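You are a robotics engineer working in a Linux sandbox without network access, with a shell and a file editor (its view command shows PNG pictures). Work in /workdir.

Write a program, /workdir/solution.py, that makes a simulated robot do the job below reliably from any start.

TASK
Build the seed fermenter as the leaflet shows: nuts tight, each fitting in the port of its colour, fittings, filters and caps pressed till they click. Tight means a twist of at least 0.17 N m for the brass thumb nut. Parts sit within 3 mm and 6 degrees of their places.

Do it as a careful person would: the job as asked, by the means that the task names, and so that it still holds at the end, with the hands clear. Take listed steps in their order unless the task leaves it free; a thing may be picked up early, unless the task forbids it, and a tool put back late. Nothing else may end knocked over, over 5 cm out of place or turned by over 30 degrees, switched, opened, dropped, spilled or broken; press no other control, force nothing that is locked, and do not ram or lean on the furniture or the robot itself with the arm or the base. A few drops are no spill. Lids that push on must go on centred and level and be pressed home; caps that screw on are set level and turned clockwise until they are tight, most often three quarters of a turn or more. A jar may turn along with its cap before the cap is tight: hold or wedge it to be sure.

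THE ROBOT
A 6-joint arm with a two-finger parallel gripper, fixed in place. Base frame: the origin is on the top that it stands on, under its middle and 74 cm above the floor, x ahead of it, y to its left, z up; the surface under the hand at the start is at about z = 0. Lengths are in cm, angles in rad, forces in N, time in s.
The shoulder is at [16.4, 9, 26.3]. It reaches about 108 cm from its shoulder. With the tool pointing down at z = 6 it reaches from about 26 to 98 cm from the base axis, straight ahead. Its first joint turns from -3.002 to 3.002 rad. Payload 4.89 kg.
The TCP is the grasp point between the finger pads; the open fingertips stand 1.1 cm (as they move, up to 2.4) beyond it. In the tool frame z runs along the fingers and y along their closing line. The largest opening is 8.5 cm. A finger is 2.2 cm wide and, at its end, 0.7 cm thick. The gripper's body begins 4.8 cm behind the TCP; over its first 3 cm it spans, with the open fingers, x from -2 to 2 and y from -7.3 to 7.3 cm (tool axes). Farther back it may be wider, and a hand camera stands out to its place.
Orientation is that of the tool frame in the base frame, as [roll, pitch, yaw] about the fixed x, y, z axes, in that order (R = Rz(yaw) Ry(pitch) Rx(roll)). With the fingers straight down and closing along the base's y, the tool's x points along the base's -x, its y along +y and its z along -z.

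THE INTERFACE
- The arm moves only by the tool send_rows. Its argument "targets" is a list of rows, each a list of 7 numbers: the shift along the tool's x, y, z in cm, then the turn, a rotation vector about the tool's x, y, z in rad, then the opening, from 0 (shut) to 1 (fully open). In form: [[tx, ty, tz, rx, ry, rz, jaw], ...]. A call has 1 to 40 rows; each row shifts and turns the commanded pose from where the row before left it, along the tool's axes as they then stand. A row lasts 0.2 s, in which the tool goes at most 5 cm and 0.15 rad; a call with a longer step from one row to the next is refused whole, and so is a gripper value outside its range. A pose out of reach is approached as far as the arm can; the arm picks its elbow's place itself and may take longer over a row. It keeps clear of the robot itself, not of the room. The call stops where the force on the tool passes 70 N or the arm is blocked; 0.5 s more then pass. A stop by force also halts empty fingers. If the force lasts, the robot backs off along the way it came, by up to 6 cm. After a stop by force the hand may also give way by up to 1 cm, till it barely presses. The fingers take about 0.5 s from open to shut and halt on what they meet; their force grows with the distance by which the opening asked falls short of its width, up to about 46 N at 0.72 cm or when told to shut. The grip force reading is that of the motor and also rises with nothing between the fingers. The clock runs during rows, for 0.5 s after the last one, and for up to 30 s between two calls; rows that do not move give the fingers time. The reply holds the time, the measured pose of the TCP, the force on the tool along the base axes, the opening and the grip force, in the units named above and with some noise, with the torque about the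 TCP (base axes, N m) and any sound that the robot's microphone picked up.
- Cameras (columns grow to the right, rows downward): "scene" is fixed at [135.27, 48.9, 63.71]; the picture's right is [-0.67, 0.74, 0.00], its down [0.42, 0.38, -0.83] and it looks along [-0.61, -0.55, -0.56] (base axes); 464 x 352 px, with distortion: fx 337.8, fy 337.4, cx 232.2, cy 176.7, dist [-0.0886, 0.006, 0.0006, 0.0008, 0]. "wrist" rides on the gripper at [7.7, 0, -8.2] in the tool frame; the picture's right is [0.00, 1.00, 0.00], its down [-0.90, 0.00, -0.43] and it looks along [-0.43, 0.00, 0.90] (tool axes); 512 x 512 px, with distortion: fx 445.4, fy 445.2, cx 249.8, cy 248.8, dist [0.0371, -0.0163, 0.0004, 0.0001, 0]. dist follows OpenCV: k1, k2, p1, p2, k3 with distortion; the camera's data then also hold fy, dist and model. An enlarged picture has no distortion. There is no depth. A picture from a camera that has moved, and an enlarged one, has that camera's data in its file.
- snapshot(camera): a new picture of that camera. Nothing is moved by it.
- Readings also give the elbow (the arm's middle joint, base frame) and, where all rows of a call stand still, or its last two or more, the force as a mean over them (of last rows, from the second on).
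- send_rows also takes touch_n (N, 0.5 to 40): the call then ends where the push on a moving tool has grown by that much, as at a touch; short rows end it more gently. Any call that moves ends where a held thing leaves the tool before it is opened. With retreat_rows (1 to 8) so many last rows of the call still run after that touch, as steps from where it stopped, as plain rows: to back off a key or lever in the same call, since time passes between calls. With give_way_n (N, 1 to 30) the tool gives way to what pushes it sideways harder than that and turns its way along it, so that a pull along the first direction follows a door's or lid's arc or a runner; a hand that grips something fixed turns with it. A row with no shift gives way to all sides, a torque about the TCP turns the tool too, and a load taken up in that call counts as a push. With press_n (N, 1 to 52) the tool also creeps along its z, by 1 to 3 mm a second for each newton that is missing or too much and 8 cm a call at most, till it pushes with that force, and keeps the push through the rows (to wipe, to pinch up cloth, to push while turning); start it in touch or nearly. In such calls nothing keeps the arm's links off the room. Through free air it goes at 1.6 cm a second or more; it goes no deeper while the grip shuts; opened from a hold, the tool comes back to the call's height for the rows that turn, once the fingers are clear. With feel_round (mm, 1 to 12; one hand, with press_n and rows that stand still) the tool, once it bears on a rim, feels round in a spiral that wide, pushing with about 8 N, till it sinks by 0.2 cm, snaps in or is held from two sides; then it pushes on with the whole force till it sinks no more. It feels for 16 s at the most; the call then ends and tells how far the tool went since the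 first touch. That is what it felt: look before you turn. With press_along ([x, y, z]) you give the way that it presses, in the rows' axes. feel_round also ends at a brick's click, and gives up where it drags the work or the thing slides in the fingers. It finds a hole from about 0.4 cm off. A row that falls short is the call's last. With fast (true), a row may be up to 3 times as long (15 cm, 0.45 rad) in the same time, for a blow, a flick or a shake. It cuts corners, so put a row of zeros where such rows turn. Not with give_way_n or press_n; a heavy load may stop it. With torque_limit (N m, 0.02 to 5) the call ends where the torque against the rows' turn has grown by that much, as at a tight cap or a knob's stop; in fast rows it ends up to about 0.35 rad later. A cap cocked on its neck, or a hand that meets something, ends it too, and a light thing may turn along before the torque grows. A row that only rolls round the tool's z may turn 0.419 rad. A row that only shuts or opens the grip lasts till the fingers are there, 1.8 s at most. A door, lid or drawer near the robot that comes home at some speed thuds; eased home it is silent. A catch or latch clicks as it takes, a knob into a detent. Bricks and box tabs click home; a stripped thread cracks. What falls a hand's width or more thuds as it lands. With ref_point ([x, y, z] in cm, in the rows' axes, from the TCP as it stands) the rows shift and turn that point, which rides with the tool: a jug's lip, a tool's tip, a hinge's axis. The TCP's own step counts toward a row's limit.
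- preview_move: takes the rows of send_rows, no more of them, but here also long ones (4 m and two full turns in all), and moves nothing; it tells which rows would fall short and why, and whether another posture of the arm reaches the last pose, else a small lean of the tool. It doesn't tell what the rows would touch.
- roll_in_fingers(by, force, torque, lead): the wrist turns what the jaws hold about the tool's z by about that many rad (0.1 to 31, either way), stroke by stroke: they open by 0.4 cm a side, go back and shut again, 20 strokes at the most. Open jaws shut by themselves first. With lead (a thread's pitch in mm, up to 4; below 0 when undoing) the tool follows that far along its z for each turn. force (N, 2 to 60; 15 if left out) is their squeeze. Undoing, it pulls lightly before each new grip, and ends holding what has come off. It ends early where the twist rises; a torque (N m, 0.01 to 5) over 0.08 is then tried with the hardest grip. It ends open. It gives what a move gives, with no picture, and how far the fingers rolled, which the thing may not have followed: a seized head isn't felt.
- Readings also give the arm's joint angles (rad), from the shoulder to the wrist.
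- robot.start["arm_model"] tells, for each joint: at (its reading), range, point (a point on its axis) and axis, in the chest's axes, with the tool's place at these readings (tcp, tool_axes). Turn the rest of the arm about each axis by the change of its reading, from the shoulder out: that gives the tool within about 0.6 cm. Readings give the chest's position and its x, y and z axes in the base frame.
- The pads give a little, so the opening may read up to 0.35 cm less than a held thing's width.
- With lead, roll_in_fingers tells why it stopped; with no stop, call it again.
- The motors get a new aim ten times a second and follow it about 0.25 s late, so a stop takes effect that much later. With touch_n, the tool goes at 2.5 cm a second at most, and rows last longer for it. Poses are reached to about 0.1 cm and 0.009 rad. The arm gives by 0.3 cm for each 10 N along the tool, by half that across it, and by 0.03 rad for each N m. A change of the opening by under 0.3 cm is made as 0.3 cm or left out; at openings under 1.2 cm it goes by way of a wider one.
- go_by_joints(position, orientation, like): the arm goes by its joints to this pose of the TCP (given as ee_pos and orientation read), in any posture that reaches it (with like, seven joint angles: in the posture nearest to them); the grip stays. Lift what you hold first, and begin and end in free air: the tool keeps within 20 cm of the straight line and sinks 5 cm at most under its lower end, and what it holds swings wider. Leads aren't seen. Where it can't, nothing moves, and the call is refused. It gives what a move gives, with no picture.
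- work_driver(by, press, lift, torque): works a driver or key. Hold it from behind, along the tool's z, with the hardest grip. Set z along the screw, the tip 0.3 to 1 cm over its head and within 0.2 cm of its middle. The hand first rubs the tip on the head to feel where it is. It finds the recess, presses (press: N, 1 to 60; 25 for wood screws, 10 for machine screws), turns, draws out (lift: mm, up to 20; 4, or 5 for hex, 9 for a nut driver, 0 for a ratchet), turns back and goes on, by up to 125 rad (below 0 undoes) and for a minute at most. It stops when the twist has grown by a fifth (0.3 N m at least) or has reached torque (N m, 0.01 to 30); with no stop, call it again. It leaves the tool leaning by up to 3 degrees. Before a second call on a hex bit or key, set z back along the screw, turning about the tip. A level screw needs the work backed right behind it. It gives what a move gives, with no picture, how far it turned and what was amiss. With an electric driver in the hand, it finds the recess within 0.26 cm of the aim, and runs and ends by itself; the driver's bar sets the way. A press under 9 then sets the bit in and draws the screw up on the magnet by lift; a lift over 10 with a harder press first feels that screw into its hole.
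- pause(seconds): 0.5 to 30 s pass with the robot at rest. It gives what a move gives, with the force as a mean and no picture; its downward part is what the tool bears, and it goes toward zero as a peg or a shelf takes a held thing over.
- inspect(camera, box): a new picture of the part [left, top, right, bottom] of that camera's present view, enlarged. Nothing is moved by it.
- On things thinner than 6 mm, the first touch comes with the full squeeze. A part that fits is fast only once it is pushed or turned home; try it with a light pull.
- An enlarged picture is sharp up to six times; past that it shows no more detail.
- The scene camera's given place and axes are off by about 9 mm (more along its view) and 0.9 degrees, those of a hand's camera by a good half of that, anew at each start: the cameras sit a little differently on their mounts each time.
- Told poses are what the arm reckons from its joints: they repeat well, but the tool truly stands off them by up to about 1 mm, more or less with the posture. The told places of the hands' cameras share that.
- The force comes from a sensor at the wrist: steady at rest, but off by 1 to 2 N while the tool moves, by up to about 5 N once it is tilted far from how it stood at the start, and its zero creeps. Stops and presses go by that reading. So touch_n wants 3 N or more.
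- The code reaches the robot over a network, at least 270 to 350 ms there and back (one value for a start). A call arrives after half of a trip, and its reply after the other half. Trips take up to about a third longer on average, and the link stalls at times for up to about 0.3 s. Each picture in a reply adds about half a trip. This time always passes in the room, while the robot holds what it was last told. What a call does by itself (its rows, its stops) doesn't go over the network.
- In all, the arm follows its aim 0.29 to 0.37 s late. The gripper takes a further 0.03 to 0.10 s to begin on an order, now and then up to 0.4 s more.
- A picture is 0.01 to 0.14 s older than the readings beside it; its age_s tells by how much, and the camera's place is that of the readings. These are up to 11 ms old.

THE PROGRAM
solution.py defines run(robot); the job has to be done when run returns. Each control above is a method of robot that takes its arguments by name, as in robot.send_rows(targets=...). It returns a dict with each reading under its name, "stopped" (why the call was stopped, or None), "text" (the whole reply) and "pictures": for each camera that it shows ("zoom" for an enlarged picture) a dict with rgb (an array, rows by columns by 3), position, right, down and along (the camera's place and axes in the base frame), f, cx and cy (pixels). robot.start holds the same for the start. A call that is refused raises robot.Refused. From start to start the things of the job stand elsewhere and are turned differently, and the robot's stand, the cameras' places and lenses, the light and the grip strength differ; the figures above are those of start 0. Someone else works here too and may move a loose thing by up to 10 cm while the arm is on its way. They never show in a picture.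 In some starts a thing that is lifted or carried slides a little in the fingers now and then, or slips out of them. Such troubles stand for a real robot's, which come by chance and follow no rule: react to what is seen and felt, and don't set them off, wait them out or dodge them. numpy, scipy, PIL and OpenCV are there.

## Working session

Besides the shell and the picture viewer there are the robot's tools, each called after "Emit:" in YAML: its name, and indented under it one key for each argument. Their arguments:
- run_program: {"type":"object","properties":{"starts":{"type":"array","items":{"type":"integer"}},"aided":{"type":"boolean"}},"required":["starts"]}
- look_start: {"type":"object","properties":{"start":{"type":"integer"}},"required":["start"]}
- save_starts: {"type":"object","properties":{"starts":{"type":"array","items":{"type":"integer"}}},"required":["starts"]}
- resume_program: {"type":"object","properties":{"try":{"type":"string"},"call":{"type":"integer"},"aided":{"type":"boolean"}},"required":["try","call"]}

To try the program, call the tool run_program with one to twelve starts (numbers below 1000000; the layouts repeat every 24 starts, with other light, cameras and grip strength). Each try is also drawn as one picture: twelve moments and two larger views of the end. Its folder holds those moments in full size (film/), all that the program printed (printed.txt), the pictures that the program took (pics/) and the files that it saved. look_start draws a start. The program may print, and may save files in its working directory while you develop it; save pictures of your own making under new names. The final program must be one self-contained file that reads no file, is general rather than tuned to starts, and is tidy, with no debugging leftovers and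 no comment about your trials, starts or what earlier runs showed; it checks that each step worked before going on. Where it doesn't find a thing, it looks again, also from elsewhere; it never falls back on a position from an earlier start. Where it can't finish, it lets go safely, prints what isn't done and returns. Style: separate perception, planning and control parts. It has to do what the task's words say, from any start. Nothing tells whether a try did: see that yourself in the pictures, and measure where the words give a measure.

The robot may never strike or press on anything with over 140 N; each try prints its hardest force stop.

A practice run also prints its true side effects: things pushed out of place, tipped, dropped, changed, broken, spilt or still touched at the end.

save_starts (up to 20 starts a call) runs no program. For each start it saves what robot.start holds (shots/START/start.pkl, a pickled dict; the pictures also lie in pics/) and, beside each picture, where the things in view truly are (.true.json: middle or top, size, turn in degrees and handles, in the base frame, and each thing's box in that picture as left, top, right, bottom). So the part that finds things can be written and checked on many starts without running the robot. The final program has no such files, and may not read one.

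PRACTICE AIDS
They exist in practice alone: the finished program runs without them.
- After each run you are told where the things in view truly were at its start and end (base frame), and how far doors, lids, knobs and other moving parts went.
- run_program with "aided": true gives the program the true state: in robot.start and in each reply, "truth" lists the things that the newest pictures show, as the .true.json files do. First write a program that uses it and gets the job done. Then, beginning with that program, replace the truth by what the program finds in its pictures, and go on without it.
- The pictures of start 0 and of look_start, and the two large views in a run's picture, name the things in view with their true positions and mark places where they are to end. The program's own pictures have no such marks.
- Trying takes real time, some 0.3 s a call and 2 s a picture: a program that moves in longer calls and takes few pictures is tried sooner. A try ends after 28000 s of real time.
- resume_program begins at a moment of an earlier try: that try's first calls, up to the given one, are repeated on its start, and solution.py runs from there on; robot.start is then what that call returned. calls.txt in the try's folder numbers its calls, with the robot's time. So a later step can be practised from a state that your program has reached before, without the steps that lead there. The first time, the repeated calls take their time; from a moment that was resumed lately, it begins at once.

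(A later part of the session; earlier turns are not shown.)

```bash
cd /workdir; cat src/p0_head.py src/p1_parts.py
```

```text
"""Builds the seed fermenter of the leaflet.

The program has five parts: what is known of the parts, perception (their edges are fitted to pictures
of the wrist camera), planning (reach and clearance), control (moves and touches) and the job itself.
Lengths are in cm, angles in rad, forces in N. A pose is a 4 x 4 matrix, in the base frame unless named otherwise.
"""
from dataclasses import dataclass
from functools import cached_property
from itertools import product

import cv2
import numpy as np
from scipy.optimize import linear_sum_assignment
from scipy.spatial.distance import cdist
from scipy.spatial.transform import Rotation

UP = np.array([0.0, 0.0, 1.0])
inverse, norm = np.linalg.inv, np.linalg.norm


class Trouble(Exception):
    """A step did not work out."""


class Lost(Trouble):
    """A thing is nowhere to be found."""


class Missing(Trouble):
    """A thing is not where it was last seen."""

    def __init__(self, thing, how='is not where it was'):
        super().__init__(f'the {thing.kind.name} {how}')
        self.thing = thing


def turn(vector):
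    return cv2.Rodrigues(np.array(vector, float))[0]


def turn_between(a, b):
    """Rotation vector, in the base axes, that takes pose a's axes to pose b's."""
    return Rotation.from_matrix(b[:3, :3] @ a[:3, :3].T).as_rotvec()


def frame(position=(0, 0, 0), axes=np.eye(3)):
    pose = np.eye(4)
    pose[:3, :3], pose[:3, 3] = axes, position
    return pose


def upright(position, yaw=0.0):
    return frame(position, turn(yaw * UP))


def moved(pose, shift=(0, 0, 0), spin=(0, 0, 0), pivot=None):
    """The pose turned about the pivot (its own origin if none is given), then shifted."""
    pivot = pose[:3, 3] if pivot is None else pivot
    axes = turn(spin)
    return frame(pivot + axes @ (pose[:3, 3] - pivot) + shift, axes @ pose[:3, :3])


def apply(pose, points):
    return np.asarray(points, float) @ pose[:3, :3].T + pose[:3, 3]


def unit(vector):
    return np.asarray(vector, float) / max(norm(vector), 1e-9)


def polar(radius, angle):
    return radius * np.cos(angle), radius * np.sin(angle)


def wrap(angle, period=2 * np.pi):
    return (angle + period / 2) % period - period / 2


def yaw_of(pose):
    return np.arctan2(pose[1, 0] - pose[0, 1], pose[0, 0] + pose[1, 1])


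def levelled(pose):
    """Only the pose's place and turn on the bench."""
    return upright(pose[:3, 3] * (1, 1, 0), yaw_of(pose))


def lean_of(pose):
    """Rotation vector that stands the pose's z axis upright."""
    return unit(np.cross(pose[:3, 2], UP)) * np.arccos(np.clip(pose[2, 2], -1, 1))


# ------------------------------------------------------------------------------------------------
# The parts
# ------------------------------------------------------------------------------------------------

class Shape:
    """Upright round bodies (x, y, outline of (radius, height)), drawn circles (x, y, z, radius) and straight edges.

    Screens are further bodies that hide what lies behind them but have no edges of their own.
    """

    def __init__(self, bodies, circles=(), lines=(), screens=()):
        self.bodies = [(x, y, np.array(outline, float)) for x, y, outline in bodies]
        self.drawn = len(circles)
        self.circles = list(circles) + [(x, y, z, r) for x, y, outline in self.bodies for r, z in outline]
        self.lines = [(np.array(a, float), np.array(b, float)) for a, b in lines]
        self.cones = np.array([(x, y, *a, *b) for x, y, outline in list(bodies) + list(screens)
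                               for a, b in zip(outline, outline[1:]) if b[1] - a[1] > 0.03]).reshape(-1, 6)

    def outline_edges(self, eye):
        """The straight sides of the bodies, as an eye at this place sees them."""
        for x, y, outline in self.bodies:
            far, toward = np.hypot(eye[0] - x, eye[1] - y), np.arctan2(eye[1] - y, eye[0] - x)
            for (r0, z0), (r1, z1) in zip(outline, outline[1:]):
                if z1 - z0 > 0.2:
                    cosine = (r0 + (r1 - r0) / (z1 - z0) * (eye[2] - z0)) / max(far, 1e-6)
                    for angle in toward + np.arccos(cosine) * np.array([1, -1]) if abs(cosine) < 0.98 else ():
                        yield np.r_[polar(r0, angle), z0] + [x, y, 0], np.r_[polar(r1, angle), z1] + [x, y, 0]

    def edges(self, eye, gap):
        """Points about gap apart, and their tangents, on the edges that an eye at this place can see."""
        points, tangents, lifts = [], [], []
        for index, (x, y, z, r) in enumerate(self.circles):
            a = np.linspace(0, 2 * np.pi, int(np.clip(2 * np.pi * r / gap, 14, 100)), endpoint=False)
            points.append(np.c_[x + r * np.cos(a), y + r * np.sin(a), z + 0 * a])
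            tangents.append(np.c_[-np.sin(a), np.cos(a), 0 * a])
            lifts.append(np.full(len(a), 0.12 * np.sign(eye[2] - z) * (index < self.drawn)))
        for a, b in self.lines + list(self.outline_edges(eye)):
            count = int(np.clip(norm(b - a) / gap, 1, 40))
            points.append(a + np.outer((np.arange(count) + 0.5) / count, b - a))
            tangents.append(np.tile(unit(b - a), (count, 1)))
            lifts.append(np.zeros(count))
        points, tangents = np.vstack(points), np.vstack(tangents)
        seen = ~self.hides(points + np.outer(np.concatenate(lifts), UP), eye, -0.012)
        return points[seen], tangents[seen]

    def hides(self, points, eye, margin):
        """Which of the points lie behind the shape, grown by the margin, for an eye at this place."""
        x, y, r0, z0, r1, z1 = self.cones.T[:, :, None]
        rx, ry, rz = (eye - points).T
        rz = np.where(abs(rz) < 1e-6, 1e-6, rz)
        dx, dy, z = points[:, 0] - x, points[:, 1] - y, points[:, 2]
        a, b = (z0 - margin - z) / rz, (z1 + margin - z) / rz
        first, last = np.maximum(np.minimum(a, b), 0), np.minimum(np.maximum(a, b), 1)
        nearest = np.clip(-(dx * rx + dy * ry) / np.maximum(rx * rx + ry * ry, 1e-9), first, last)
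        inside = np.zeros(dx.shape, bool)
        for t in (nearest, first, last):
            radius = r0 + (r1 - r0) * np.clip((z + t * rz - z0) / (z1 - z0), 0, 1) + margin
            inside |= np.hypot(dx + t * rx, dy + t * ry) < radius
        return (inside & (first < last)).any(0)


def lathe(outline, circles=(), lines=()):
    """A shape that is round about its z axis; circles are given as (radius, height)."""
    return Shape([(0, 0, outline)], [(0, 0, z, r) for r, z in circles], lines)


def blades(count, *edges):
    return [(turn(angle * UP) @ a, turn(angle * UP) @ b)
            for angle in np.arange(count) * 2 * np.pi / count for a, b in edges]


@dataclass(frozen=True, eq=False)
class Kind:
    """What is known of a part. Heights are in its own frame: from its foot, or from a fitting's shoulder."""
    name: str
    shape: Shape
    colour: str
    patch: tuple             # inner radius, outer radius and height of a face of that colour
    signs: tuple             # circles (radius, height) by which it is spotted from above
    bulk: tuple              # rings (x, y, inner radius, outer radius, bottom, top) that it fills
    width: float = 0.0       # between the fingers
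    grip: float = 0.0        # height down to which the fingertips may reach
    wall: float = 0.0        # distance of the grasp from its axis
    rest: float = 0.0        # height of its frame above the bench before it is fitted
    period: float = 0.0      # turn after which it looks the same; 0 if it is round
    most_lean: int = 180     # in degrees; 90 if it is the same upside down
    waist: tuple = (0, 0)    # heights between which it has that width
    whole: Shape = None      # its shape out of the rack, where more of it shows
    least_fit: float = 0.35  # share of its edges that a picture must confirm, to show it in a pose

    @cached_property
    def bottom(self):
        return min(ring[4] for ring in self.bulk)

    @cached_property
    def top(self):
        return max(ring[5] for ring in self.bulk)

    @cached_property
    def radius(self):
        return max(np.hypot(ring[0], ring[1]) + ring[3] for ring in self.bulk)

    @cached_property
    def is_plain(self):
        """Whether it is nowhere wider than at its waist."""
        return self.radius < self.width / 2 + 0.1

    @cached_property
    def heart(self):
        """The middle of its coloured body."""
        return UP * (np.mean(self.waist) if self.is_plain else self.top / 2)

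    @cached_property
    def size(self):
        """Half the length of that body."""
        return max(self.radius, np.ptp(self.waist) / 2)

    @cached_property
    def reach(self):
        """How far it reaches from there."""
        return max(np.hypot(np.hypot(x, y) + r, z - self.heart[2]) for x, y, _, r, *ends in self.bulk for z in ends)

    @cached_property
    def skin(self):
        """Points all over it, as balls of no size."""
        return np.array([(x + outer * np.cos(angle), y + outer * np.sin(angle), z, 0)
                         for x, y, _, outer, bottom, top in self.bulk
                         for z in np.linspace(bottom, top, int((top - bottom) / 1.5) + 2)
                         for angle in np.linspace(0, 2 * np.pi, int(4 * outer) + 10, endpoint=False)])


def stack(*steps):
    """Bulk of solid cylinders (radius, bottom, top) on the axis."""
    return tuple((0, 0, 0, *step) for step in steps)


STUDS = [polar(6.6, angle) for angle in np.radians([90, 205, 335])]
PORTS = [polar(3.5, angle) for angle in np.radians(np.arange(0, 360, 60))]
COLLAR, SPINDLE_TOP, RIM, POST_TOP, STUD_TOP = 3.9, 11.5, 12.1, 12.7, 15.0
NUT_SEAT, THREAD_PITCH = 14.0, 0.1
PLATE_THICKNESS, BOSS_TOP = 1.2, 3.4
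RACK_TOP, RACK_PITCH = 9.15, 4.4

SPINDLE = lathe([(0.3, COLLAR), (0.3, SPINDLE_TOP - 0.11), (0.19, SPINDLE_TOP)])
STUD_OUTLINE = [(0.3, POST_TOP), (0.3, STUD_TOP - 0.1), (0.2, STUD_TOP)]

VESSEL = Kind(
    'vessel',
    Shape([(0, 0, [(8.0, 0.1), (8.0, 2.43), (7.72, 2.75)]), SPINDLE.bodies[0]]
          + [(x, y, [(0.5, 2.75), (0.5, POST_TOP)] + STUD_OUTLINE) for x, y in STUDS],
          [(0, 0, RIM, 5.08), (0, 0, 3.37, 4.81), (0, 0, COLLAR, 0.77)]),
    'steel', (5.8, 7.6, 2.75), ((8.0, 2.4), (4.81, 3.4)),
    stack((8.0, 0, 3.4), (0.3, 0, SPINDLE_TOP)) + ((0, 0, 4.8, 5.1, 0, RIM),)
    + tuple((x, y, 0, r, 0, top) for x, y in STUDS for r, top in ((0.5, POST_TOP), (0.3, STUD_TOP))),
    period=2 * np.pi)

TURBINE = Kind(
    'turbine',
    lathe([(0.75, 0.03), (0.75, 1.14), (1.49, 1.14), (1.49, 1.26), (0.75, 1.26), (0.75, 2.37)], [(0.333, 2.3)],
          blades(6, *[((0.95, y, 1.64), (2.1, y, 1.64)) for y in (-0.075, 0.075)])),
    'steel', (0.8, 1.4, 1.26), ((0.75, 2.4), (0.35, 2.3), (1.49, 1.26)), stack((0.75, 0, 2.4), (2.1, 0.7, 1.66)),
    width=1.5, grip=1.8, most_lean=90, waist=(1.7, 2.4), period=np.pi / 3)

SLEEVE = Kind(
    'sleeve', lathe([(0.75, 0.05), (0.75, 1.98)], [(0.333, 1.9)]),
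    'white', (0.45, 0.7, 2.0), ((0.75, 2.0), (0.35, 1.9)), stack((0.75, 0, 2.0)),
    width=1.5, grip=1.1, most_lean=90, waist=(0, 2.0))

IMPELLER = Kind(
    'impeller',
    lathe([(0.75, 0.03), (0.75, 2.37)], [(0.333, 2.3)],
          blades(3, ((0.8, 0.61, 1.63), (2.2, 0.61, 1.63)), ((0.8, -0.61, 0.77), (2.2, -0.61, 0.77)),
                 ((2.2, -0.61, 0.77), (2.2, 0.61, 1.63)))),
    'teal', (0.4, 0.75, 2.4), ((0.75, 2.4), (0.35, 2.3)), stack((0.75, 0, 2.4), (2.3, 0.7, 1.7)),
    width=1.5, grip=1.82, most_lean=90, waist=(1.7, 2.4), period=2 * np.pi / 3)

SPINDLE_CAP = Kind(
    'spindle cap', lathe([(0.75, 0.01), (0.75, 1.27), (0.62, 1.4)], [(0.35, 0.05)]),
    'purple', (0, 0.65, 1.4), ((0.75, 1.3),), stack((0.75, 0, 1.4)), width=1.5, grip=0.3, waist=(0, 1.3))

SEAL = Kind(
    'seal ring',
    Shape([], [(0, 0, 0.68, 5.35), (0, 0, 1.1, 5.35), (0, 0, 1.1, 4.3), (0, 0, 0.0, 4.3)],
          screens=[(*polar(4.825, angle), [(0.5, 0.7), (0.5, 1.05)]) for angle in np.radians(np.arange(0, 360, 8))]),
    'red', (4.4, 5.2, 1.15), ((5.35, 1.0), (4.3, 1.1)), ((0, 0, 4.3, 5.35, 0, 1.2),),
    width=1.05, grip=0.25, waist=(0.2, 1.1), wall=4.825)

PLATE = Kind(
    'head plate',
    Shape([(0, 0, [(1.1, PLATE_THICKNESS), (1.1, BOSS_TOP - 0.03)])],
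          [(x, y, PLATE_THICKNESS, r) for x, y in PORTS for r in (1.197, 0.77)]
          + [(x, y, PLATE_THICKNESS - 0.08, 0.367) for x, y in STUDS],
          screens=[(0, 0, [(5.8, 0), (5.8, 1.0)])]
          + [(k * x, k * y, [(r, 0), (r, 1.0)]) for x, y in STUDS for k, r in ((0.6, 3.1), (0.85, 1.95), (1, 1.25))]),
    'beige', (1.2, 5.6, PLATE_THICKNESS), ((5.75, PLATE_THICKNESS), (1.1, BOSS_TOP)),
    stack((5.8, 0, PLATE_THICKNESS), (1.1, 0, BOSS_TOP))
    + tuple((k * x, k * y, 0, r, 0, PLATE_THICKNESS) for x, y in STUDS for k, r in ((0.7, 2.7), (1, 1.25))),
    width=2.2, grip=1.6, waist=(PLATE_THICKNESS, BOSS_TOP), period=2 * np.pi, least_fit=0.55)

NUT = Kind(
    'thumb nut', lathe([(0.74, 0), (0.74, 0.6), (1.21, 0.64), (1.185, 1.55)], [(0.356, 1.64), (0.356, 0.08)]),
    'brass', (0.45, 1.1, 1.65), ((1.2, 1.55), (0.36, 1.63)), stack((0.7, 0, 0.6), (1.2, 0.6, 1.7)),
    width=2.4, grip=0.5, waist=(0.6, 1.6))


def fitting(name, colour, shaft, head, stem=None):
    """A fitting with a coloured head of this height on a shaft (its outline), and a stem (radius, height) on top."""
    outline = [(0.84, 0.01), (0.84, head - 0.1)]
    bulk = ((0.6, shaft[0][1], 0), (0.85, 0, head))
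    if stem:
        outline += [(stem[0], head), (stem[0], head + stem[1] - 0.08)]
        bulk += ((stem[0], head, head + stem[1]),)
    return Kind(name, lathe(outline), colour, (0.55, 0.8, head), ((0.85, head - 0.1),), stack(*bulk), width=1.7,
                grip=max(head - 1.9, 0.6), rest=RACK_TOP, waist=(0, head), whole=lathe(shaft + [(0.6, 0)] + outline))


PLUG = [(0.6, -1.2)]
BUNG = fitting('blanking bung', 'black', PLUG, 2.4)
ACIDITY_PROBE = fitting('acidity probe', 'red', [(0.4, -8.1), (0.6, -7.42)], 3.0, (0.5, 0.92))
OXYGEN_PROBE = fitting('oxygen probe', 'blue', [(0.42, -8.1), (0.6, -7.92)], 3.0, (0.5, 0.92))
SENSOR = fitting('temperature sensor', 'yellow', [(0.25, -7.9), (0.25, -1.25)] + PLUG, 2.6, (0.5, 0.92))
SPARGER = fitting('air sparger', 'green', [(0.45, -8.3), (0.45, -6.9), (0.3, -6.8), (0.3, -1.25)] + PLUG, 4.0, (0.3, 1.03))
SAMPLE_PIPE = fitting('sample pipe', 'orange', [(0.3, -8.3), (0.3, -1.25)] + PLUG, 3.0, (0.3, 1.03))
PORT_FITTINGS = (BUNG, ACIDITY_PROBE, OXYGEN_PROBE, SENSOR, SPARGER, SAMPLE_PIPE)

FINNED = ([(0.8, 0.03)]
          + [(r, 0.5 + 0.5 * fin + dz) for fin in range(8) for r, dz in ((0.8, 0), (1.09, 0), (1.09, 0.16), (0.8, 0.16))]
          + [(0.8, 4.5), (0.3, 4.6), (0.3, 5.5)])
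CONDENSER = Kind(
    'condenser', lathe(FINNED), 'steel', (0.35, 1.0, 4.4), ((1.09, 4.15), (0.8, 4.5), (0.3, 5.5)),
    stack((0.5, -1.2, 0), (1.1, 0, 4.6), (0.3, 4.6, 5.6)), width=2.2, grip=2.0, rest=RACK_TOP, waist=(0.5, 4.2),
    whole=lathe([(0.5, -1.2), (0.5, 0)] + FINNED))


def air_filter(name, colour, neck, radius, face):
    shape = lathe([(neck, 0.03), (neck, 1.18), (radius, 1.18), (radius, 1.9), (0.28, 2.06), (0.28, 2.9)],
                  [(face, 2.06), (0.42, 2.06), (0.33, 0.05)])
    return Kind(name, shape, colour, (face, radius, 2.0), ((radius, 1.9),),
                stack((neck, 0, 1.1), (radius, 1.0, 2.1), (0.3, 2.1, 3.0)), width=2 * radius, grip=0.8,
                waist=(1.15, 1.95))


INLET_FILTER = air_filter('inlet filter', 'green', 0.655, 1.3, 1.0)
EXHAUST_FILTER = air_filter('exhaust filter', 'white', 0.7, 1.7, 1.375)
SAMPLE_CAP = Kind(
    'sample cap', lathe([(0.705, 0), (0.705, 1.48), (0.54, 1.63)], [(0.35, 0.05)]),
    'orange', (0, 0.6, 1.6), ((0.7, 1.45),), stack((0.7, 0, 1.6)), width=1.4, grip=0.4, waist=(0, 1.5))

RACK = Kind(
    'rack', Shape([], screens=[(x, 0, [(1.4, RACK_TOP - 1), (1.4, RACK_TOP - 0.05)]) for x in np.arange(-14, 15, 2.0)]),
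    'black', (0, 0, 0), (),
    tuple((x, 0, 0, 2.05, RACK_TOP - 2.5, RACK_TOP) for x in np.arange(-14, 15, 2.0))
    + tuple((x, 0, 0, 4.0, 0, 0.6) for x in np.arange(-12, 13, 2.0))
    + tuple((x, y, 0, 1.6, 0, 0.6) for x in (-14.4, 14.4) for y in (-2.5, 0, 2.5))
    + tuple((x, y, 0, 0.45, 0, RACK_TOP) for x in (-15.4, 15.4) for y in np.linspace(-1.4, 1.4, 5)))

ALL_PARTS = (VESSEL, PLATE, SEAL, IMPELLER, SPINDLE_CAP, *PORT_FITTINGS[1:], CONDENSER, BUNG,
             INLET_FILTER, SAMPLE_CAP, NUT, NUT, NUT, EXHAUST_FILTER, SLEEVE, TURBINE)


@dataclass(eq=False)
class Thing:
    """One part in the room. Its pose is None while its place is not known."""
    kind: Kind
    pose: np.ndarray = None
    mounted: bool = False
    slot: np.ndarray = None       # where it hung in the rack
    last_seen: np.ndarray = None  # where on the bench it was before it went astray

    @property
    def middle(self):
        return apply(self.pose, (0, 0, (max(self.kind.bottom, 0) + self.kind.top) / 2))

    @property
    def highest(self):
        return apply(self.pose, self.kind.skin[:, :3])[:, 2].max()

    @property
    def lowest(self):
        return apply(self.pose, self.kind.skin[:, :3])[:, 2].min()

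    @property
    def leans(self):
        return self.pose[2, 2] < np.cos(0.1)

    @property
    def hangs(self):
        return bool(self.kind.rest) and not self.leans and abs(self.pose[2, 3] - RACK_TOP) < 1

    @property
    def shape(self):
        return self.kind.whole if self.kind.whole and self.leans else self.kind.shape

    def gaps(self, balls):
        """The gap between the thing and each of these balls (x, y, z, radius); for far ones, a lower bound."""
        kind = self.kind
        local = (balls[:, :3] - self.pose[:3, 3]) @ self.pose[:3, :3]
        gaps = norm(local, axis=1) - np.hypot(kind.radius, max(kind.top, -kind.bottom))
        near = gaps - balls[:, 3] < 4
        if near.any():
            x, y, inner, outer, bottom, top = np.array(kind.bulk).T[:, :, None]
            px, py, pz = local[near].T
            far = np.hypot(px - x, py - y)
            across, along = np.maximum(inner - far, far - outer), np.maximum(bottom - pz, pz - top)
            gaps[near] = (np.hypot(np.maximum(across, 0), np.maximum(along, 0))
                          + np.minimum(np.maximum(across, along), 0)).min(0)
        return gaps - balls[:, 3]


@dataclass
class Seat:
    """Where a part belongs: a pose in its holder's frame, and how far above that the two first meet."""
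    holder: Thing
    local: np.ndarray
    entry: float

    @property
    def pose(self):
        return self.holder.pose @ self.local

    def height(self, pose):
        return (inverse(self.pose) @ pose)[2, 3]

    def holds(self, pose):
        """Whether a part in this pose is on the seat, however far down it has got."""
        local = inverse(self.pose) @ pose
        return norm(local[:2, 3]) < 0.5 and local[2, 2] > 0.98 and -0.6 < local[2, 3] < max(self.entry - 0.2, 0.3)
```

```bash
cd /workdir; cat src/p2_vision.py
```

```text
# ------------------------------------------------------------------------------------------------
# Perception
# ------------------------------------------------------------------------------------------------

GOOD_FIT, FAIR_FIT, SURE_FIT = 0.35, 0.5, 0.6
CAMERA_PITCH = np.radians(25.5)
MOUNT = frame((7.69, 0, -8.16), turn((0, -CAMERA_PITCH, 0)) @ turn(np.pi / 2 * UP))
HUES = {'red': (3, 9, 0.45), 'orange': (21, 8, 0.45), 'beige': (34, 14, 0.15), 'brass': (42, 12, 0.3),
        'yellow': (47, 10, 0.5), 'green': (132, 25, 0.3), 'teal': (184, 20, 0.25), 'blue': (221, 16, 0.5),
        'purple': (268, 25, 0.25)}


def fingertip(opening):
    """How far the fingertips stand beyond the TCP at this opening."""
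    return np.sqrt(5.75 ** 2 - (opening / 2 - 0.57) ** 2) - 3.3


def ramp(value, low, high):
    return np.clip((value - low) / (high - low), 0, 1)


def tint(rgb, colour):
    """For each pixel, given as a multiple of the bench's colour, how much it looks like this colour, from 0 to 1."""
    hue, saturation, value = cv2.split(cv2.cvtColor(rgb.astype(np.float32), cv2.COLOR_RGB2HSV))
    if colour == 'white':
        return ramp(saturation, 0.25, 0.15) * ramp(value, 0.95, 1.2)
    if colour == 'steel':
        return ramp(saturation, 0.3, 0.18) * ramp(value, 0.3, 0.5)
    if colour == 'black':
        return ramp(value, 0.75, 0.45) * ramp(saturation * value, 0.14, 0.07)
    centre, spread, least = HUES[colour]
    return np.exp(-(wrap(hue - centre, 360) / spread) ** 4) * ramp(saturation, least - 0.08, least + 0.08)


def likeness(rgb, bench, colour):
    """The tint in a light that shows the bench as given. An overexposed channel may be brighter than it reads."""
    return np.maximum(tint(rgb / bench, colour), tint(np.where(rgb > 250, (330, 285, 285), rgb) / bench, colour))


def sample(image, at):
    at = at.astype(np.float32)
    return cv2.remap(image, at[..., 0], at[..., 1], cv2.INTER_LINEAR, borderMode=cv2.BORDER_CONSTANT)


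def edge_tensor(rgb, blur):
    """Edge power and its two parts by direction (cos 2a, sin 2a), and the power that mere grain reaches."""
    image = cv2.GaussianBlur(22 * np.sqrt(rgb.astype(np.float32) + 8), (0, 0), blur)
    gx, gy = cv2.Sobel(image, -1, 1, 0, scale=0.125), cv2.Sobel(image, -1, 0, 1, scale=0.125)
    xx, yy, xy = (gx * gx).mean(2), (gy * gy).mean(2), (gx * gy).mean(2)
    grain = max(9 * float(np.percentile((xx + yy)[::3, ::3], 40)), (1.2 / blur) ** 2)
    return np.dstack([xx + yy, xx - yy, 2 * xy]), grain


class View:
    """An undistorted picture of the wrist camera, with the tool's pose and opening when it was taken."""

    def __init__(self, picture, opening):
        self.rgb, self.opening = picture['rgb'], opening
        self.focal, self.centre = picture['f'], np.array([picture['cx'], picture['cy']])
        self.size = np.array(self.rgb.shape[1::-1])
        axes = Rotation.from_matrix(np.array([picture['right'], picture['down'], picture['along']]).T)
        self.tool = frame(picture['position'], axes.as_matrix()) @ inverse(MOUNT)
        self.tensors = {}

    def pixels(self, in_camera):
        return in_camera[..., :2] / np.maximum(in_camera[..., 2:], 0.1) * self.focal + self.centre

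    def tensor(self, blur):
        if blur not in self.tensors:
            self.tensors[blur] = edge_tensor(self.rgb, blur)
        return self.tensors[blur]

    def behind_fingers(self, in_tool, eye):
        """Which points, in the tool frame, the fingers hide from an eye at this place."""
        ray = in_tool - eye
        ray = np.where(abs(ray) < 1e-6, 1e-6, ray)
        half, tip = self.opening / 2, fingertip(self.opening)
        hidden = np.zeros(in_tool.shape[:-1], bool)
        for side in (1, -1):
            for x, outer, end in ((1.18, 1.2, tip + 0.08), (2.0, 3.2, tip - 3.4)):
                a = (np.array([-x, side * (half - 0.03), -8]) - eye) / ray
                b = (np.array([x, side * (half + outer), end]) - eye) / ray
                hidden |= np.minimum(a, b).max(-1) < np.minimum(np.maximum(a, b).min(-1), 1)
        return hidden


class Sight:
    """A shape's edges in one view.

    place(x) gives the shape's pose in the camera's frame for the unknowns x; veil tells which points, in
    that frame, something else hides.
    """

    def __init__(self, view, shape, place, veil):
        self.view, self.shape, self.place, self.veil = view, shape, place, veil
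        self.at = self.normal = self.double = self.scale = self.stretch = self.slope = None

    def linearise(self, x):
        """Projects the edges, and notes how they move with the unknowns. False if too few are in view."""
        pose, view = self.place(x), self.view
        eye = inverse(pose)[:3, 3]
        points, tangents = self.shape.edges(eye, 7 * norm(eye) / view.focal)
        seen = apply(pose, points)
        at = view.pixels(seen)
        keep = (at > 3).all(1) & (at < view.size - 4).all(1) & (seen[:, 2] > 1) & ~self.veil(seen)
        points, self.at, self.scale = points[keep], at[keep], view.focal / seen[keep, 2]
        along = view.pixels(apply(pose, points + 0.01 * tangents[keep])) - self.at
        self.normal = along[:, ::-1] * [1, -1] / np.maximum(norm(along, axis=1), 1e-9)[:, None]
        self.stretch = norm(along, axis=1) / (0.01 * self.scale)
        self.double = np.c_[self.normal[:, 0] ** 2 - self.normal[:, 1] ** 2, 2 * self.normal.prod(1)]
        self.slope = np.stack([(view.pixels(apply(self.place(x + step), points)) - self.at) / 1e-4
                               for step in 1e-4 * np.eye(len(x))], 2)
        return len(points) >= 10

    def pace(self):
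        """How far each edge point moves across its edge, in cm, for a unit of each unknown."""
        return np.einsum('ni,nik->nk', self.normal, self.slope) / self.scale[:, None]

    def agreement(self, steps, width):
        """For each trial step of the unknowns, how well edges of the right direction lie within this width."""
        tensor, grain = self.view.tensor(1.2)
        field = tensor[..., 1:] / (tensor[..., :1] + grain)
        field = cv2.GaussianBlur(field, (0, 0), max(width * np.median(self.scale), 0.5))
        few = slice(None, None, len(self.at) * len(steps) // 500000 + 1)
        return np.concatenate([
            (sample(field, self.at[few] + np.einsum('nik,mk->mni', self.slope[few], part)) * self.double[few])
            .sum(2).mean(1) for part in np.array_split(steps, len(steps) // 2000 + 1)])

    def offsets(self, width):
        """From each edge point to the picture's best edge within about this width: its distance and its worth."""
        reach = max(2.5 * width * np.median(self.scale), 3)
        tensor, grain = self.view.tensor(1.2 if reach < 16 else 2.4)
        steps = np.linspace(-reach, reach, int(np.clip(3 * reach, 15, 61)))
        across = sample(tensor, self.at[:, None] + steps[None, :, None] * self.normal[:, None])
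        strength = np.sqrt(np.maximum((across[..., 1:] * self.double[:, None]).sum(2), 0))
        left, mid, right = strength[:, :-2], strength[:, 1:-1], strength[:, 2:]
        worth = np.where((mid >= left) & (mid > right), mid ** 2 / (across[:, 1:-1, 0] + grain), 0)
        best = np.argmax(worth * np.sqrt(mid) * np.exp(-0.5 * (2.5 * steps[1:-1] / reach) ** 2), 1)
        pick = np.arange(len(best)), best
        curve = np.minimum(left[pick] - 2 * mid[pick] + right[pick], -1e-6)
        pixels = steps[1:-1][best] + np.clip(0.5 * (left[pick] - right[pick]) / curve, -0.5, 0.5) * (steps[1] - steps[0])
        return pixels / self.scale, ramp(worth[pick], 0.25, 0.75)


def search(sight, x, spans):
    """The best of ever finer grids of the unknowns round x; spans gives the half range of each."""
    x, spans = np.array(x, float), np.array(spans, float)
    count = 12 if np.count_nonzero(spans) < 4 else 6
    for _ in range(4):
        if not sight.linearise(x):
            break
        pace = np.maximum(np.sqrt((sight.pace() ** 2).mean(0)), 1e-6)
        width = max((spans * pace).max() / count, 0.02)
        axes = [np.linspace(-span, span, 2 * int(np.ceil(span * p / width)) + 1) for span, p in zip(spans, pace)]
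        steps = np.stack(np.meshgrid(*axes), -1).reshape(-1, len(x))
        x += steps[np.argmax(sight.agreement(steps, 0.7 * width))]
        if width < 0.035:
            break
        spans = np.minimum(spans, 2.5 * width / pace)
    return x


def refine(sights, x, spread, widths=(0.06, 0.04, 0.025, 0.015)):
    """Robust least squares on the edges' offsets, with the unknowns expected within spread of zero.

    Returns the unknowns and the share of the edges that the pictures confirm.
    """
    x, prior, quality = np.array(x, float), np.diag(1 / np.square(spread)), 0.0
    for width in widths:
        usable = [sight for sight in sights if sight.linearise(x)]
        if not usable:
            return x, 0.0
        pace = np.vstack([sight.pace() for sight in usable])
        gap, worth = np.hstack([sight.offsets(width) for sight in usable])
        limit = np.maximum(width, 1 / np.concatenate([sight.scale for sight in usable]))
        step = np.zeros(len(x))
        for _ in range(4):
            weight = worth / (1 + ((gap - pace @ step) / limit) ** 2) ** 2 / (3 * limit) ** 2
            step = np.linalg.solve(pace.T @ (pace * weight[:, None]) + prior, pace.T @ (weight * gap) - prior @ x)
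        x += step
        quality = float(np.mean(worth * (abs(gap - pace @ step) < 1.3 * limit)))
    return x, quality


class Eye:
    """The wrist camera: takes views and fits the parts' shapes to them."""

    CELL = 0.1

    def __init__(self, lens, arm):
        self.arm = arm
        self.focal, self.centre, self.size = lens['f'], np.array([lens['cx'], lens['cy']]), len(lens['rgb'])
        self.mount = MOUNT.copy()
        self.bench = 0.0
        self.bench_colour = np.full(3, 150.0)

    def camera(self, view):
        return view.tool @ self.mount

    def look(self, point=None, radius=None):
        """A view of this radius round the point, or of all that the camera sees."""
        box = [0, 0, self.size, self.size]
        if point is not None:
            x, y, depth = apply(inverse(self.arm.pose @ self.mount), point)
            depth = max(depth, 1.0)
            half = self.focal * radius / depth * (1 + (x * x + y * y) / depth ** 2)
            half = np.clip(half, self.size / 12, self.size / 2 - 1)
            centre = np.clip(self.centre + self.focal * np.array([x, y]) / depth, half, self.size - 1 - half)
            box = [int(v) for v in (*(centre - half), *(centre + half))]
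        view = View(self.arm.call('inspect', camera='wrist', box=box)['pictures']['zoom'], self.arm.opening)
        self.arm.correct(view.tool)
        return view

    def sees(self, view, point, radius):
        """Whether all within this radius of the point is in the view, clear of the fingers."""
        points = apply(inverse(self.camera(view)), point + radius * np.array([(1, 0, 0), (-1, 0, 0), (0, 1, 0), (0, -1, 0)]))
        at = view.pixels(points)
        return (at > 0).all() and (at < view.size).all() and not self.veil(view, ())(points).any()

    def note_bench(self, view):
        """Learns in what colour the light shows the bench, which fills most of this view."""
        pixels = view.rgb[::4, ::4].reshape(-1, 3).astype(float)
        grey = pixels[(np.ptp(pixels, axis=1) < 0.25 * pixels.max(1)) & (pixels.max(1) > 50)]
        self.bench_colour = np.median(grey if len(grey) > 100 else pixels, 0)

    def veil(self, view, others):
        """A test for points in the camera's frame: do the fingers or these other things hide them?"""
        frames = [(thing.kind, inverse(thing.pose) @ self.camera(view)) for thing in others if thing.pose is not None]

        def hidden(points):
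            result = view.behind_fingers(apply(self.mount, points), self.mount[:3, 3])
            for kind, into in frames:
                result |= kind.shape.hides(apply(into, points), into[:3, 3], 0.03)
            return result
        return hidden

    def fit(self, shape, pose, views, spread, spans=None, others=(), axes=np.eye(3), pivot=None, widths=(0.06, 0.04, 0.025, 0.015)):
        """Fits the shape, starting from this pose. Returns its pose and the share of its edges that was found.

        spread tells how far it may be off, spans how far to search: three shifts and three turns along these axes.
        """
        free = np.flatnonzero(spread)

        def posed(x):
            change = np.zeros(6)
            change[free] = x
            return moved(pose, axes @ change[:3], axes @ change[3:], pivot)

        def sight(view):
            into = inverse(self.camera(view))
            return Sight(view, shape, lambda x: into @ posed(x), self.veil(view, others))

        sights = [sight(view) for view in views]
        x = np.zeros(len(free)) if spans is None else search(sights[0], np.zeros(len(free)), np.array(spans)[free])
        x, quality = refine(sights, x, np.array(spread)[free], widths)
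        return posed(x), quality

    def fit_held(self, kind, view, held):
        """Fits a part between the fingers, starting from this pose in the tool frame.

        One view hardly tells how far off a thing is, so the fit that needs the least sliding is preferred:
        none, then sliding by its weight, then any.
        """
        start, pivot, across = view.tool @ held, apply(view.tool, (0, 0, 1.8)), view.tool[:3, 1]
        axes = np.c_[unit(np.cross(across, UP)), across, np.cross(unit(np.cross(across, UP)), across)]
        spin = bool(kind.period) or start[2, 2] < 0.95

        def fit(pose, spread, spans, doubt):
            pose, quality = self.fit(kind.whole or kind.shape, pose, [view], spread, spans, (), axes, pivot)
            return quality - doubt, pose, quality

        fits = [fit(start, (0.05, 0.03, 0.08, 0.01 if kind.wall else 0.003, 0.03, 0.02 * spin), None, 0)]
        if fits[0][0] < SURE_FIT:
            sags = np.sign(held[1, 3]) * np.array([0, -0.2, -0.4, -0.6]) if kind.wall else [0]
            spins = np.arange(-4, 5) * 0.3 / kind.radius if kind.period else [0]
            turns = (0.3 if kind.wall else 0.005, 0.3, 0.1 * spin)
            for sag, pitch, angle in product(sags, (0, -0.3, 0.3), spins):
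                other = moved(start, spin=axes @ (sag, pitch, 0), pivot=pivot) @ upright((0, 0, 0), angle)
                fits += [fit(other, (0.03, 0.05, 1, *turns), (0.1, 0, 0.8, 0.1 * bool(kind.wall), 0.17, 0), 0.05),
                         fit(other, (1, 0.05, 1, *turns), (0.8, 0, 0.8, 0, 0.17, 0), 0.15)]
        return max(fits, key=lambda fit: fit[0])[1:]

    def stood_up(self, pose, view, height):
        """The pose upright, moved along the line of sight to this height."""
        eye = self.camera(view)[:3, 3]
        return upright(eye + (pose[:3, 3] - eye) * (height - eye[2]) / (pose[2, 3] - eye[2]), yaw_of(pose))

    def orient(self, kind, pose, view, others):
        """The pose, turned about its axis as the view best shows it."""
        into = inverse(self.camera(view))
        sight = Sight(view, kind.shape, lambda x: into @ pose @ upright((0, 0, 0), x[0]), self.veil(view, others))
        steps = np.linspace(-0.09, 0.09, 13)[:, None]
        scores = [(score, yaw + step[0]) for yaw in np.arange(0, kind.period, 0.18) if sight.linearise(np.array([yaw]))
                  for score, step in zip(sight.agreement(steps, 0.08), steps)]
        return pose @ upright((0, 0, 0), max(scores, default=(0, 0))[1])

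    def key(self, kind, pose, views):
        """Of the three turns at which a part with three studs or holes nearly fits, the one that the views bear out."""
        poses = [pose]
        for spans in ((2.5, 2.5, 0, 0, 0, 0.2), (0.3, 0.3, 0, 0, 0, 0.2)):
            poses += [self.fit(kind.shape, pose @ upright((0, 0, 0), angle), views, (2, 2, 1, 0.003, 0.003, 0.2), spans,
                               widths=(0.2, 0.1, 0.06, 0.04))[0] for angle in np.radians([0, 120, 240])]
            pose = max(poses, key=lambda pose: self.evidence(kind.shape, pose, views, ()))
        return pose

    def sight_axes(self, view, point):
        """Axes whose z runs along the view's line of sight through the point."""
        return turn(-lean_of(frame(axes=np.outer(unit(point - self.camera(view)[:3, 3]), UP))))

    def evidence(self, shape, pose, views, others):
        """How much more of the shape's edges these views bear out than chance would."""
        total = 0.0
        for view in views:
            sight = Sight(view, shape, lambda x, view=view: inverse(self.camera(view)) @ pose, self.veil(view, others))
            if sight.linearise(np.zeros(1)):
                gap, worth = sight.offsets(0.03)
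                total += (worth * (abs(gap) < np.maximum(0.035, 1.3 / sight.scale)) - GOOD_FIT) @ sight.stretch
        return total

    def attitudes(self, kind, point, view, others):
        """Poses at any lean that fit the view with the part's heart near the point; the best come first."""
        shape, axes, span = kind.whole or kind.shape, self.sight_axes(view, point), min(0.3 + 0.5 * kind.size, 2)
        leans = np.arange(0, 76, 15) if kind.radius > 3 else np.arange(0, kind.most_lean + 1, 30)
        spins = np.arange(0, np.pi / 3 if kind is PLATE else kind.period or 0.1, 0.36)
        starts = [frame(point, turn((*polar(lean, toward), 0))) @ upright((0, 0, 0), spin) @ frame(-kind.heart)
                  for lean, spin in product(np.radians(leans), spins)
                  for toward in np.linspace(0, 2 * np.pi, int(16 * np.sin(lean)) + 1, endpoint=False)]
        poses = [self.fit(shape, start, [view], (2, 2, 0.5, 0.15, 0.15, 0.3), (span, span, 0, 0, 0, 0.2), others,
                          axes, point, (0.1, 0.06, 0.04))[0] for start in starts]
        return sorted(poses, key=lambda pose: -self.evidence(shape, pose, [view], others))

    def strays(self, view, kind, others):
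        """Lines of sight, likeliest first, to things of the kind's colour that stand out from what is around them."""
        camera = self.camera(view)
        size = kind.radius * view.focal * -camera[2, 2] / (camera[2, 3] - self.bench)
        around = cv2.medianBlur(view.rgb, min(int(3 * size) + 10, 127) * 2 + 1) + 20.0
        weight = ramp((abs(view.rgb + 20.0 - around) / around).max(2), 0.06, 0.25).astype(np.float32)
        weight *= likeness(view.rgb, self.bench_colour, kind.colour)
        for other in others:
            known = np.zeros(weight.shape, np.uint8)
            corners = view.pixels(apply(inverse(camera) @ other.pose, other.kind.skin[:, :3]))
            cv2.fillConvexPoly(known, cv2.convexHull(np.clip(corners, -3000, 3000).astype(np.int32)), 1)
            own = 0.2 if other.kind.radius > 3 else likeness(view.rgb, self.bench_colour, other.kind.colour)
            weight *= 1 - cv2.dilate(known, np.ones((5, 5))) * (0.6 + 0.35 * own)
        score = cv2.GaussianBlur(weight, (0, 0), 0.75 * size)
        peaks = np.argwhere((score >= cv2.dilate(score, np.ones((2 * int(size) + 1,) * 2))) & (score > 0.06))
        return [camera[:3, :3] @ unit(np.r_[(peak[::-1] - view.centre) / view.focal, 1])
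                for peak in sorted(peaks, key=lambda peak: -score[tuple(peak)])]

    def calibrate(self, sightings, span):
        """Finds how the camera truly sits on the hand, from (thing, views) seen from several sides.

        The things may be as far as span from their poses. Returns their true poses and the quality of the fit.
        """
        def posed(index, x):
            change = x[6 + 4 * index:]
            return moved(sightings[index][0].pose, change[:3], change[3] * UP)

        def mounted(x):
            return self.mount @ frame(x[:3], turn(x[3:6]))

        def sight(index, view):
            return Sight(view, sightings[index][0].kind.shape,
                         lambda x: inverse(view.tool @ mounted(x)) @ posed(index, x), self.veil(view, ()))

        def bearings(pose, marks):
            points = apply(pose, marks)
            return 1000 * (points[:, :2] / points[:, 2:]).ravel()

        spread = np.array([0.5] * 3 + [0.015] * 3 + [1, 1, 0.5, 0.1] * len(sightings))
        rows, gaps = [], []
        for index, (thing, views) in enumerate(sightings):
            marks = np.array([(x, y, z) for x, y, z, _ in thing.kind.shape.circles])
            fits = [self.fit(thing.kind.shape, thing.pose, [view], (3, 3, 1, 0.02, 0.02, 0.1), (span, span, 0, 0, 0, 0.05),
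                             widths=(0.2, 0.1, 0.06, 0.04, 0.025)) for view in views]
            for view, (pose, quality) in zip(views, fits):
                if quality > 0.7 * max(fit[1] for fit in fits):
                    place = sight(index, view).place
                    start = bearings(place(0 * spread), marks)
                    rows.append(np.array([(bearings(place(step), marks) - start) / 1e-4 for step in 1e-4 * np.eye(len(spread))]).T)
                    gaps.append(bearings(inverse(self.camera(view)) @ pose, marks) - start)
        if len(rows) < 4:
            raise Trouble('too few good views to calibrate the camera')
        pace = np.vstack(rows)
        x = np.linalg.solve(pace.T @ pace + np.diag(1 / spread ** 2), pace.T @ np.concatenate(gaps))
        x, quality = refine([sight(index, view) for index, (_, views) in enumerate(sightings) for view in views],
                            x, spread, (0.08, 0.05, 0.03, 0.02, 0.015))
        poses = [posed(index, x) for index in range(len(sightings))]
        self.mount = mounted(x)
        return poses, quality

    def colour_share(self, view, pose, patch, colour, others=()):
        """How much of a ring-shaped patch (inner radius, outer radius, height) at this pose has the colour."""
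        inner, outer, height = patch
        radii, angles = np.meshgrid(np.linspace(inner, outer, 7)[1:-1], np.linspace(0, 6.2, 32))
        points = apply(inverse(self.camera(view)) @ pose, np.c_[(*polar(radii.ravel(), angles.ravel()),
                                                                 np.full(radii.size, height))])
        at = view.pixels(points)
        seen = (at > 0).all(1) & (at < view.size - 1).all(1) & ~self.veil(view, others)(points)
        if seen.sum() < 10:
            return 0.0
        pixels = sample(view.rgb, at[None, seen])
        glare = (pixels.max(2) > 245) & (colour != 'white')
        return float(np.average(likeness(pixels, self.bench_colour, colour), weights=np.where(glare, 0.05, 1)))

    def plan_view(self, view, grid, height):
        """The picture as if seen from straight above, true to scale at this height, and where it is valid."""
        points = apply(inverse(self.camera(view)), np.dstack([grid, np.full(grid.shape[:2], height)]))
        at = view.pixels(points)
        valid = (at > 1).all(2) & (at < view.size - 2).all(2) & (points[..., 2] > 1)
        return sample(view.rgb, at), cv2.erode(valid.astype(np.float32), np.ones((5, 5)))

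    def footprint(self, view):
        """A grid of the places (x, y) on the bench that the view covers."""
        camera = self.camera(view)
        corners = np.array([(0, 0), (1, 0), (0, 1), (1, 1)]) * view.size
        rays = np.c_[(corners - view.centre) / view.focal, np.ones(4)] @ camera[:3, :3].T
        ends = camera[:2, 3] + rays[:, :2] * ((camera[2, 3] - self.bench) / np.maximum(-rays[:, 2], 0.75))[:, None]
        low, high = np.minimum(ends.min(0), camera[:2, 3]), np.maximum(ends.max(0), camera[:2, 3])
        return np.dstack(np.meshgrid(np.arange(low[0], high[0], self.CELL), np.arange(low[1], high[1], self.CELL)))

    def spot(self, view, kind, foot, count=12):
        """The likeliest places in the view for a part of this kind that stands upright at this height."""
        grid = self.footprint(view)

        def disc(radius):
            steps = np.arange(-int(radius / self.CELL) - 3, int(radius / self.CELL) + 4) * self.CELL
            x, y = np.meshgrid(steps, steps)
            return np.hypot(x, y), np.arctan2(y, x)

        def spread_over(image, kernel):
            return cv2.filter2D(image, cv2.CV_32F, kernel.astype(np.float32), borderType=cv2.BORDER_CONSTANT)

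        edges = 0
        for radius, height in kind.signs:
            rgb, valid = self.plan_view(view, grid, foot + height)
            tensor, _ = edge_tensor(rgb, 0.7)
            field = tensor[..., 1:] / (tensor[..., :1] + 16) * valid[..., None]
            far, angle = disc(radius)
            ring = np.exp(-0.5 * ((far - radius) / (0.06 + 0.015 * radius)) ** 2)
            ring /= ring.sum() * len(kind.signs)
            edges += spread_over(field[..., 0], ring * np.cos(2 * angle))
            edges += spread_over(field[..., 1], ring * np.sin(2 * angle))
        inner, outer, height = kind.patch
        rgb, valid = self.plan_view(view, grid, foot + height)
        far, _ = disc(outer)
        face = (far >= inner) & (far <= outer)
        colour = spread_over(likeness(rgb, self.bench_colour, kind.colour) * valid, face / face.sum())
        score = (np.maximum(edges, 0) + 0.1) * colour
        peaks = np.argwhere((score >= cv2.dilate(score, np.ones((15, 15)))) & (score > 0.22))
        peaks = sorted(peaks, key=lambda peak: -score[tuple(peak)])[:count]
        return [np.r_[grid[row, column], foot] for row, column in peaks]
```

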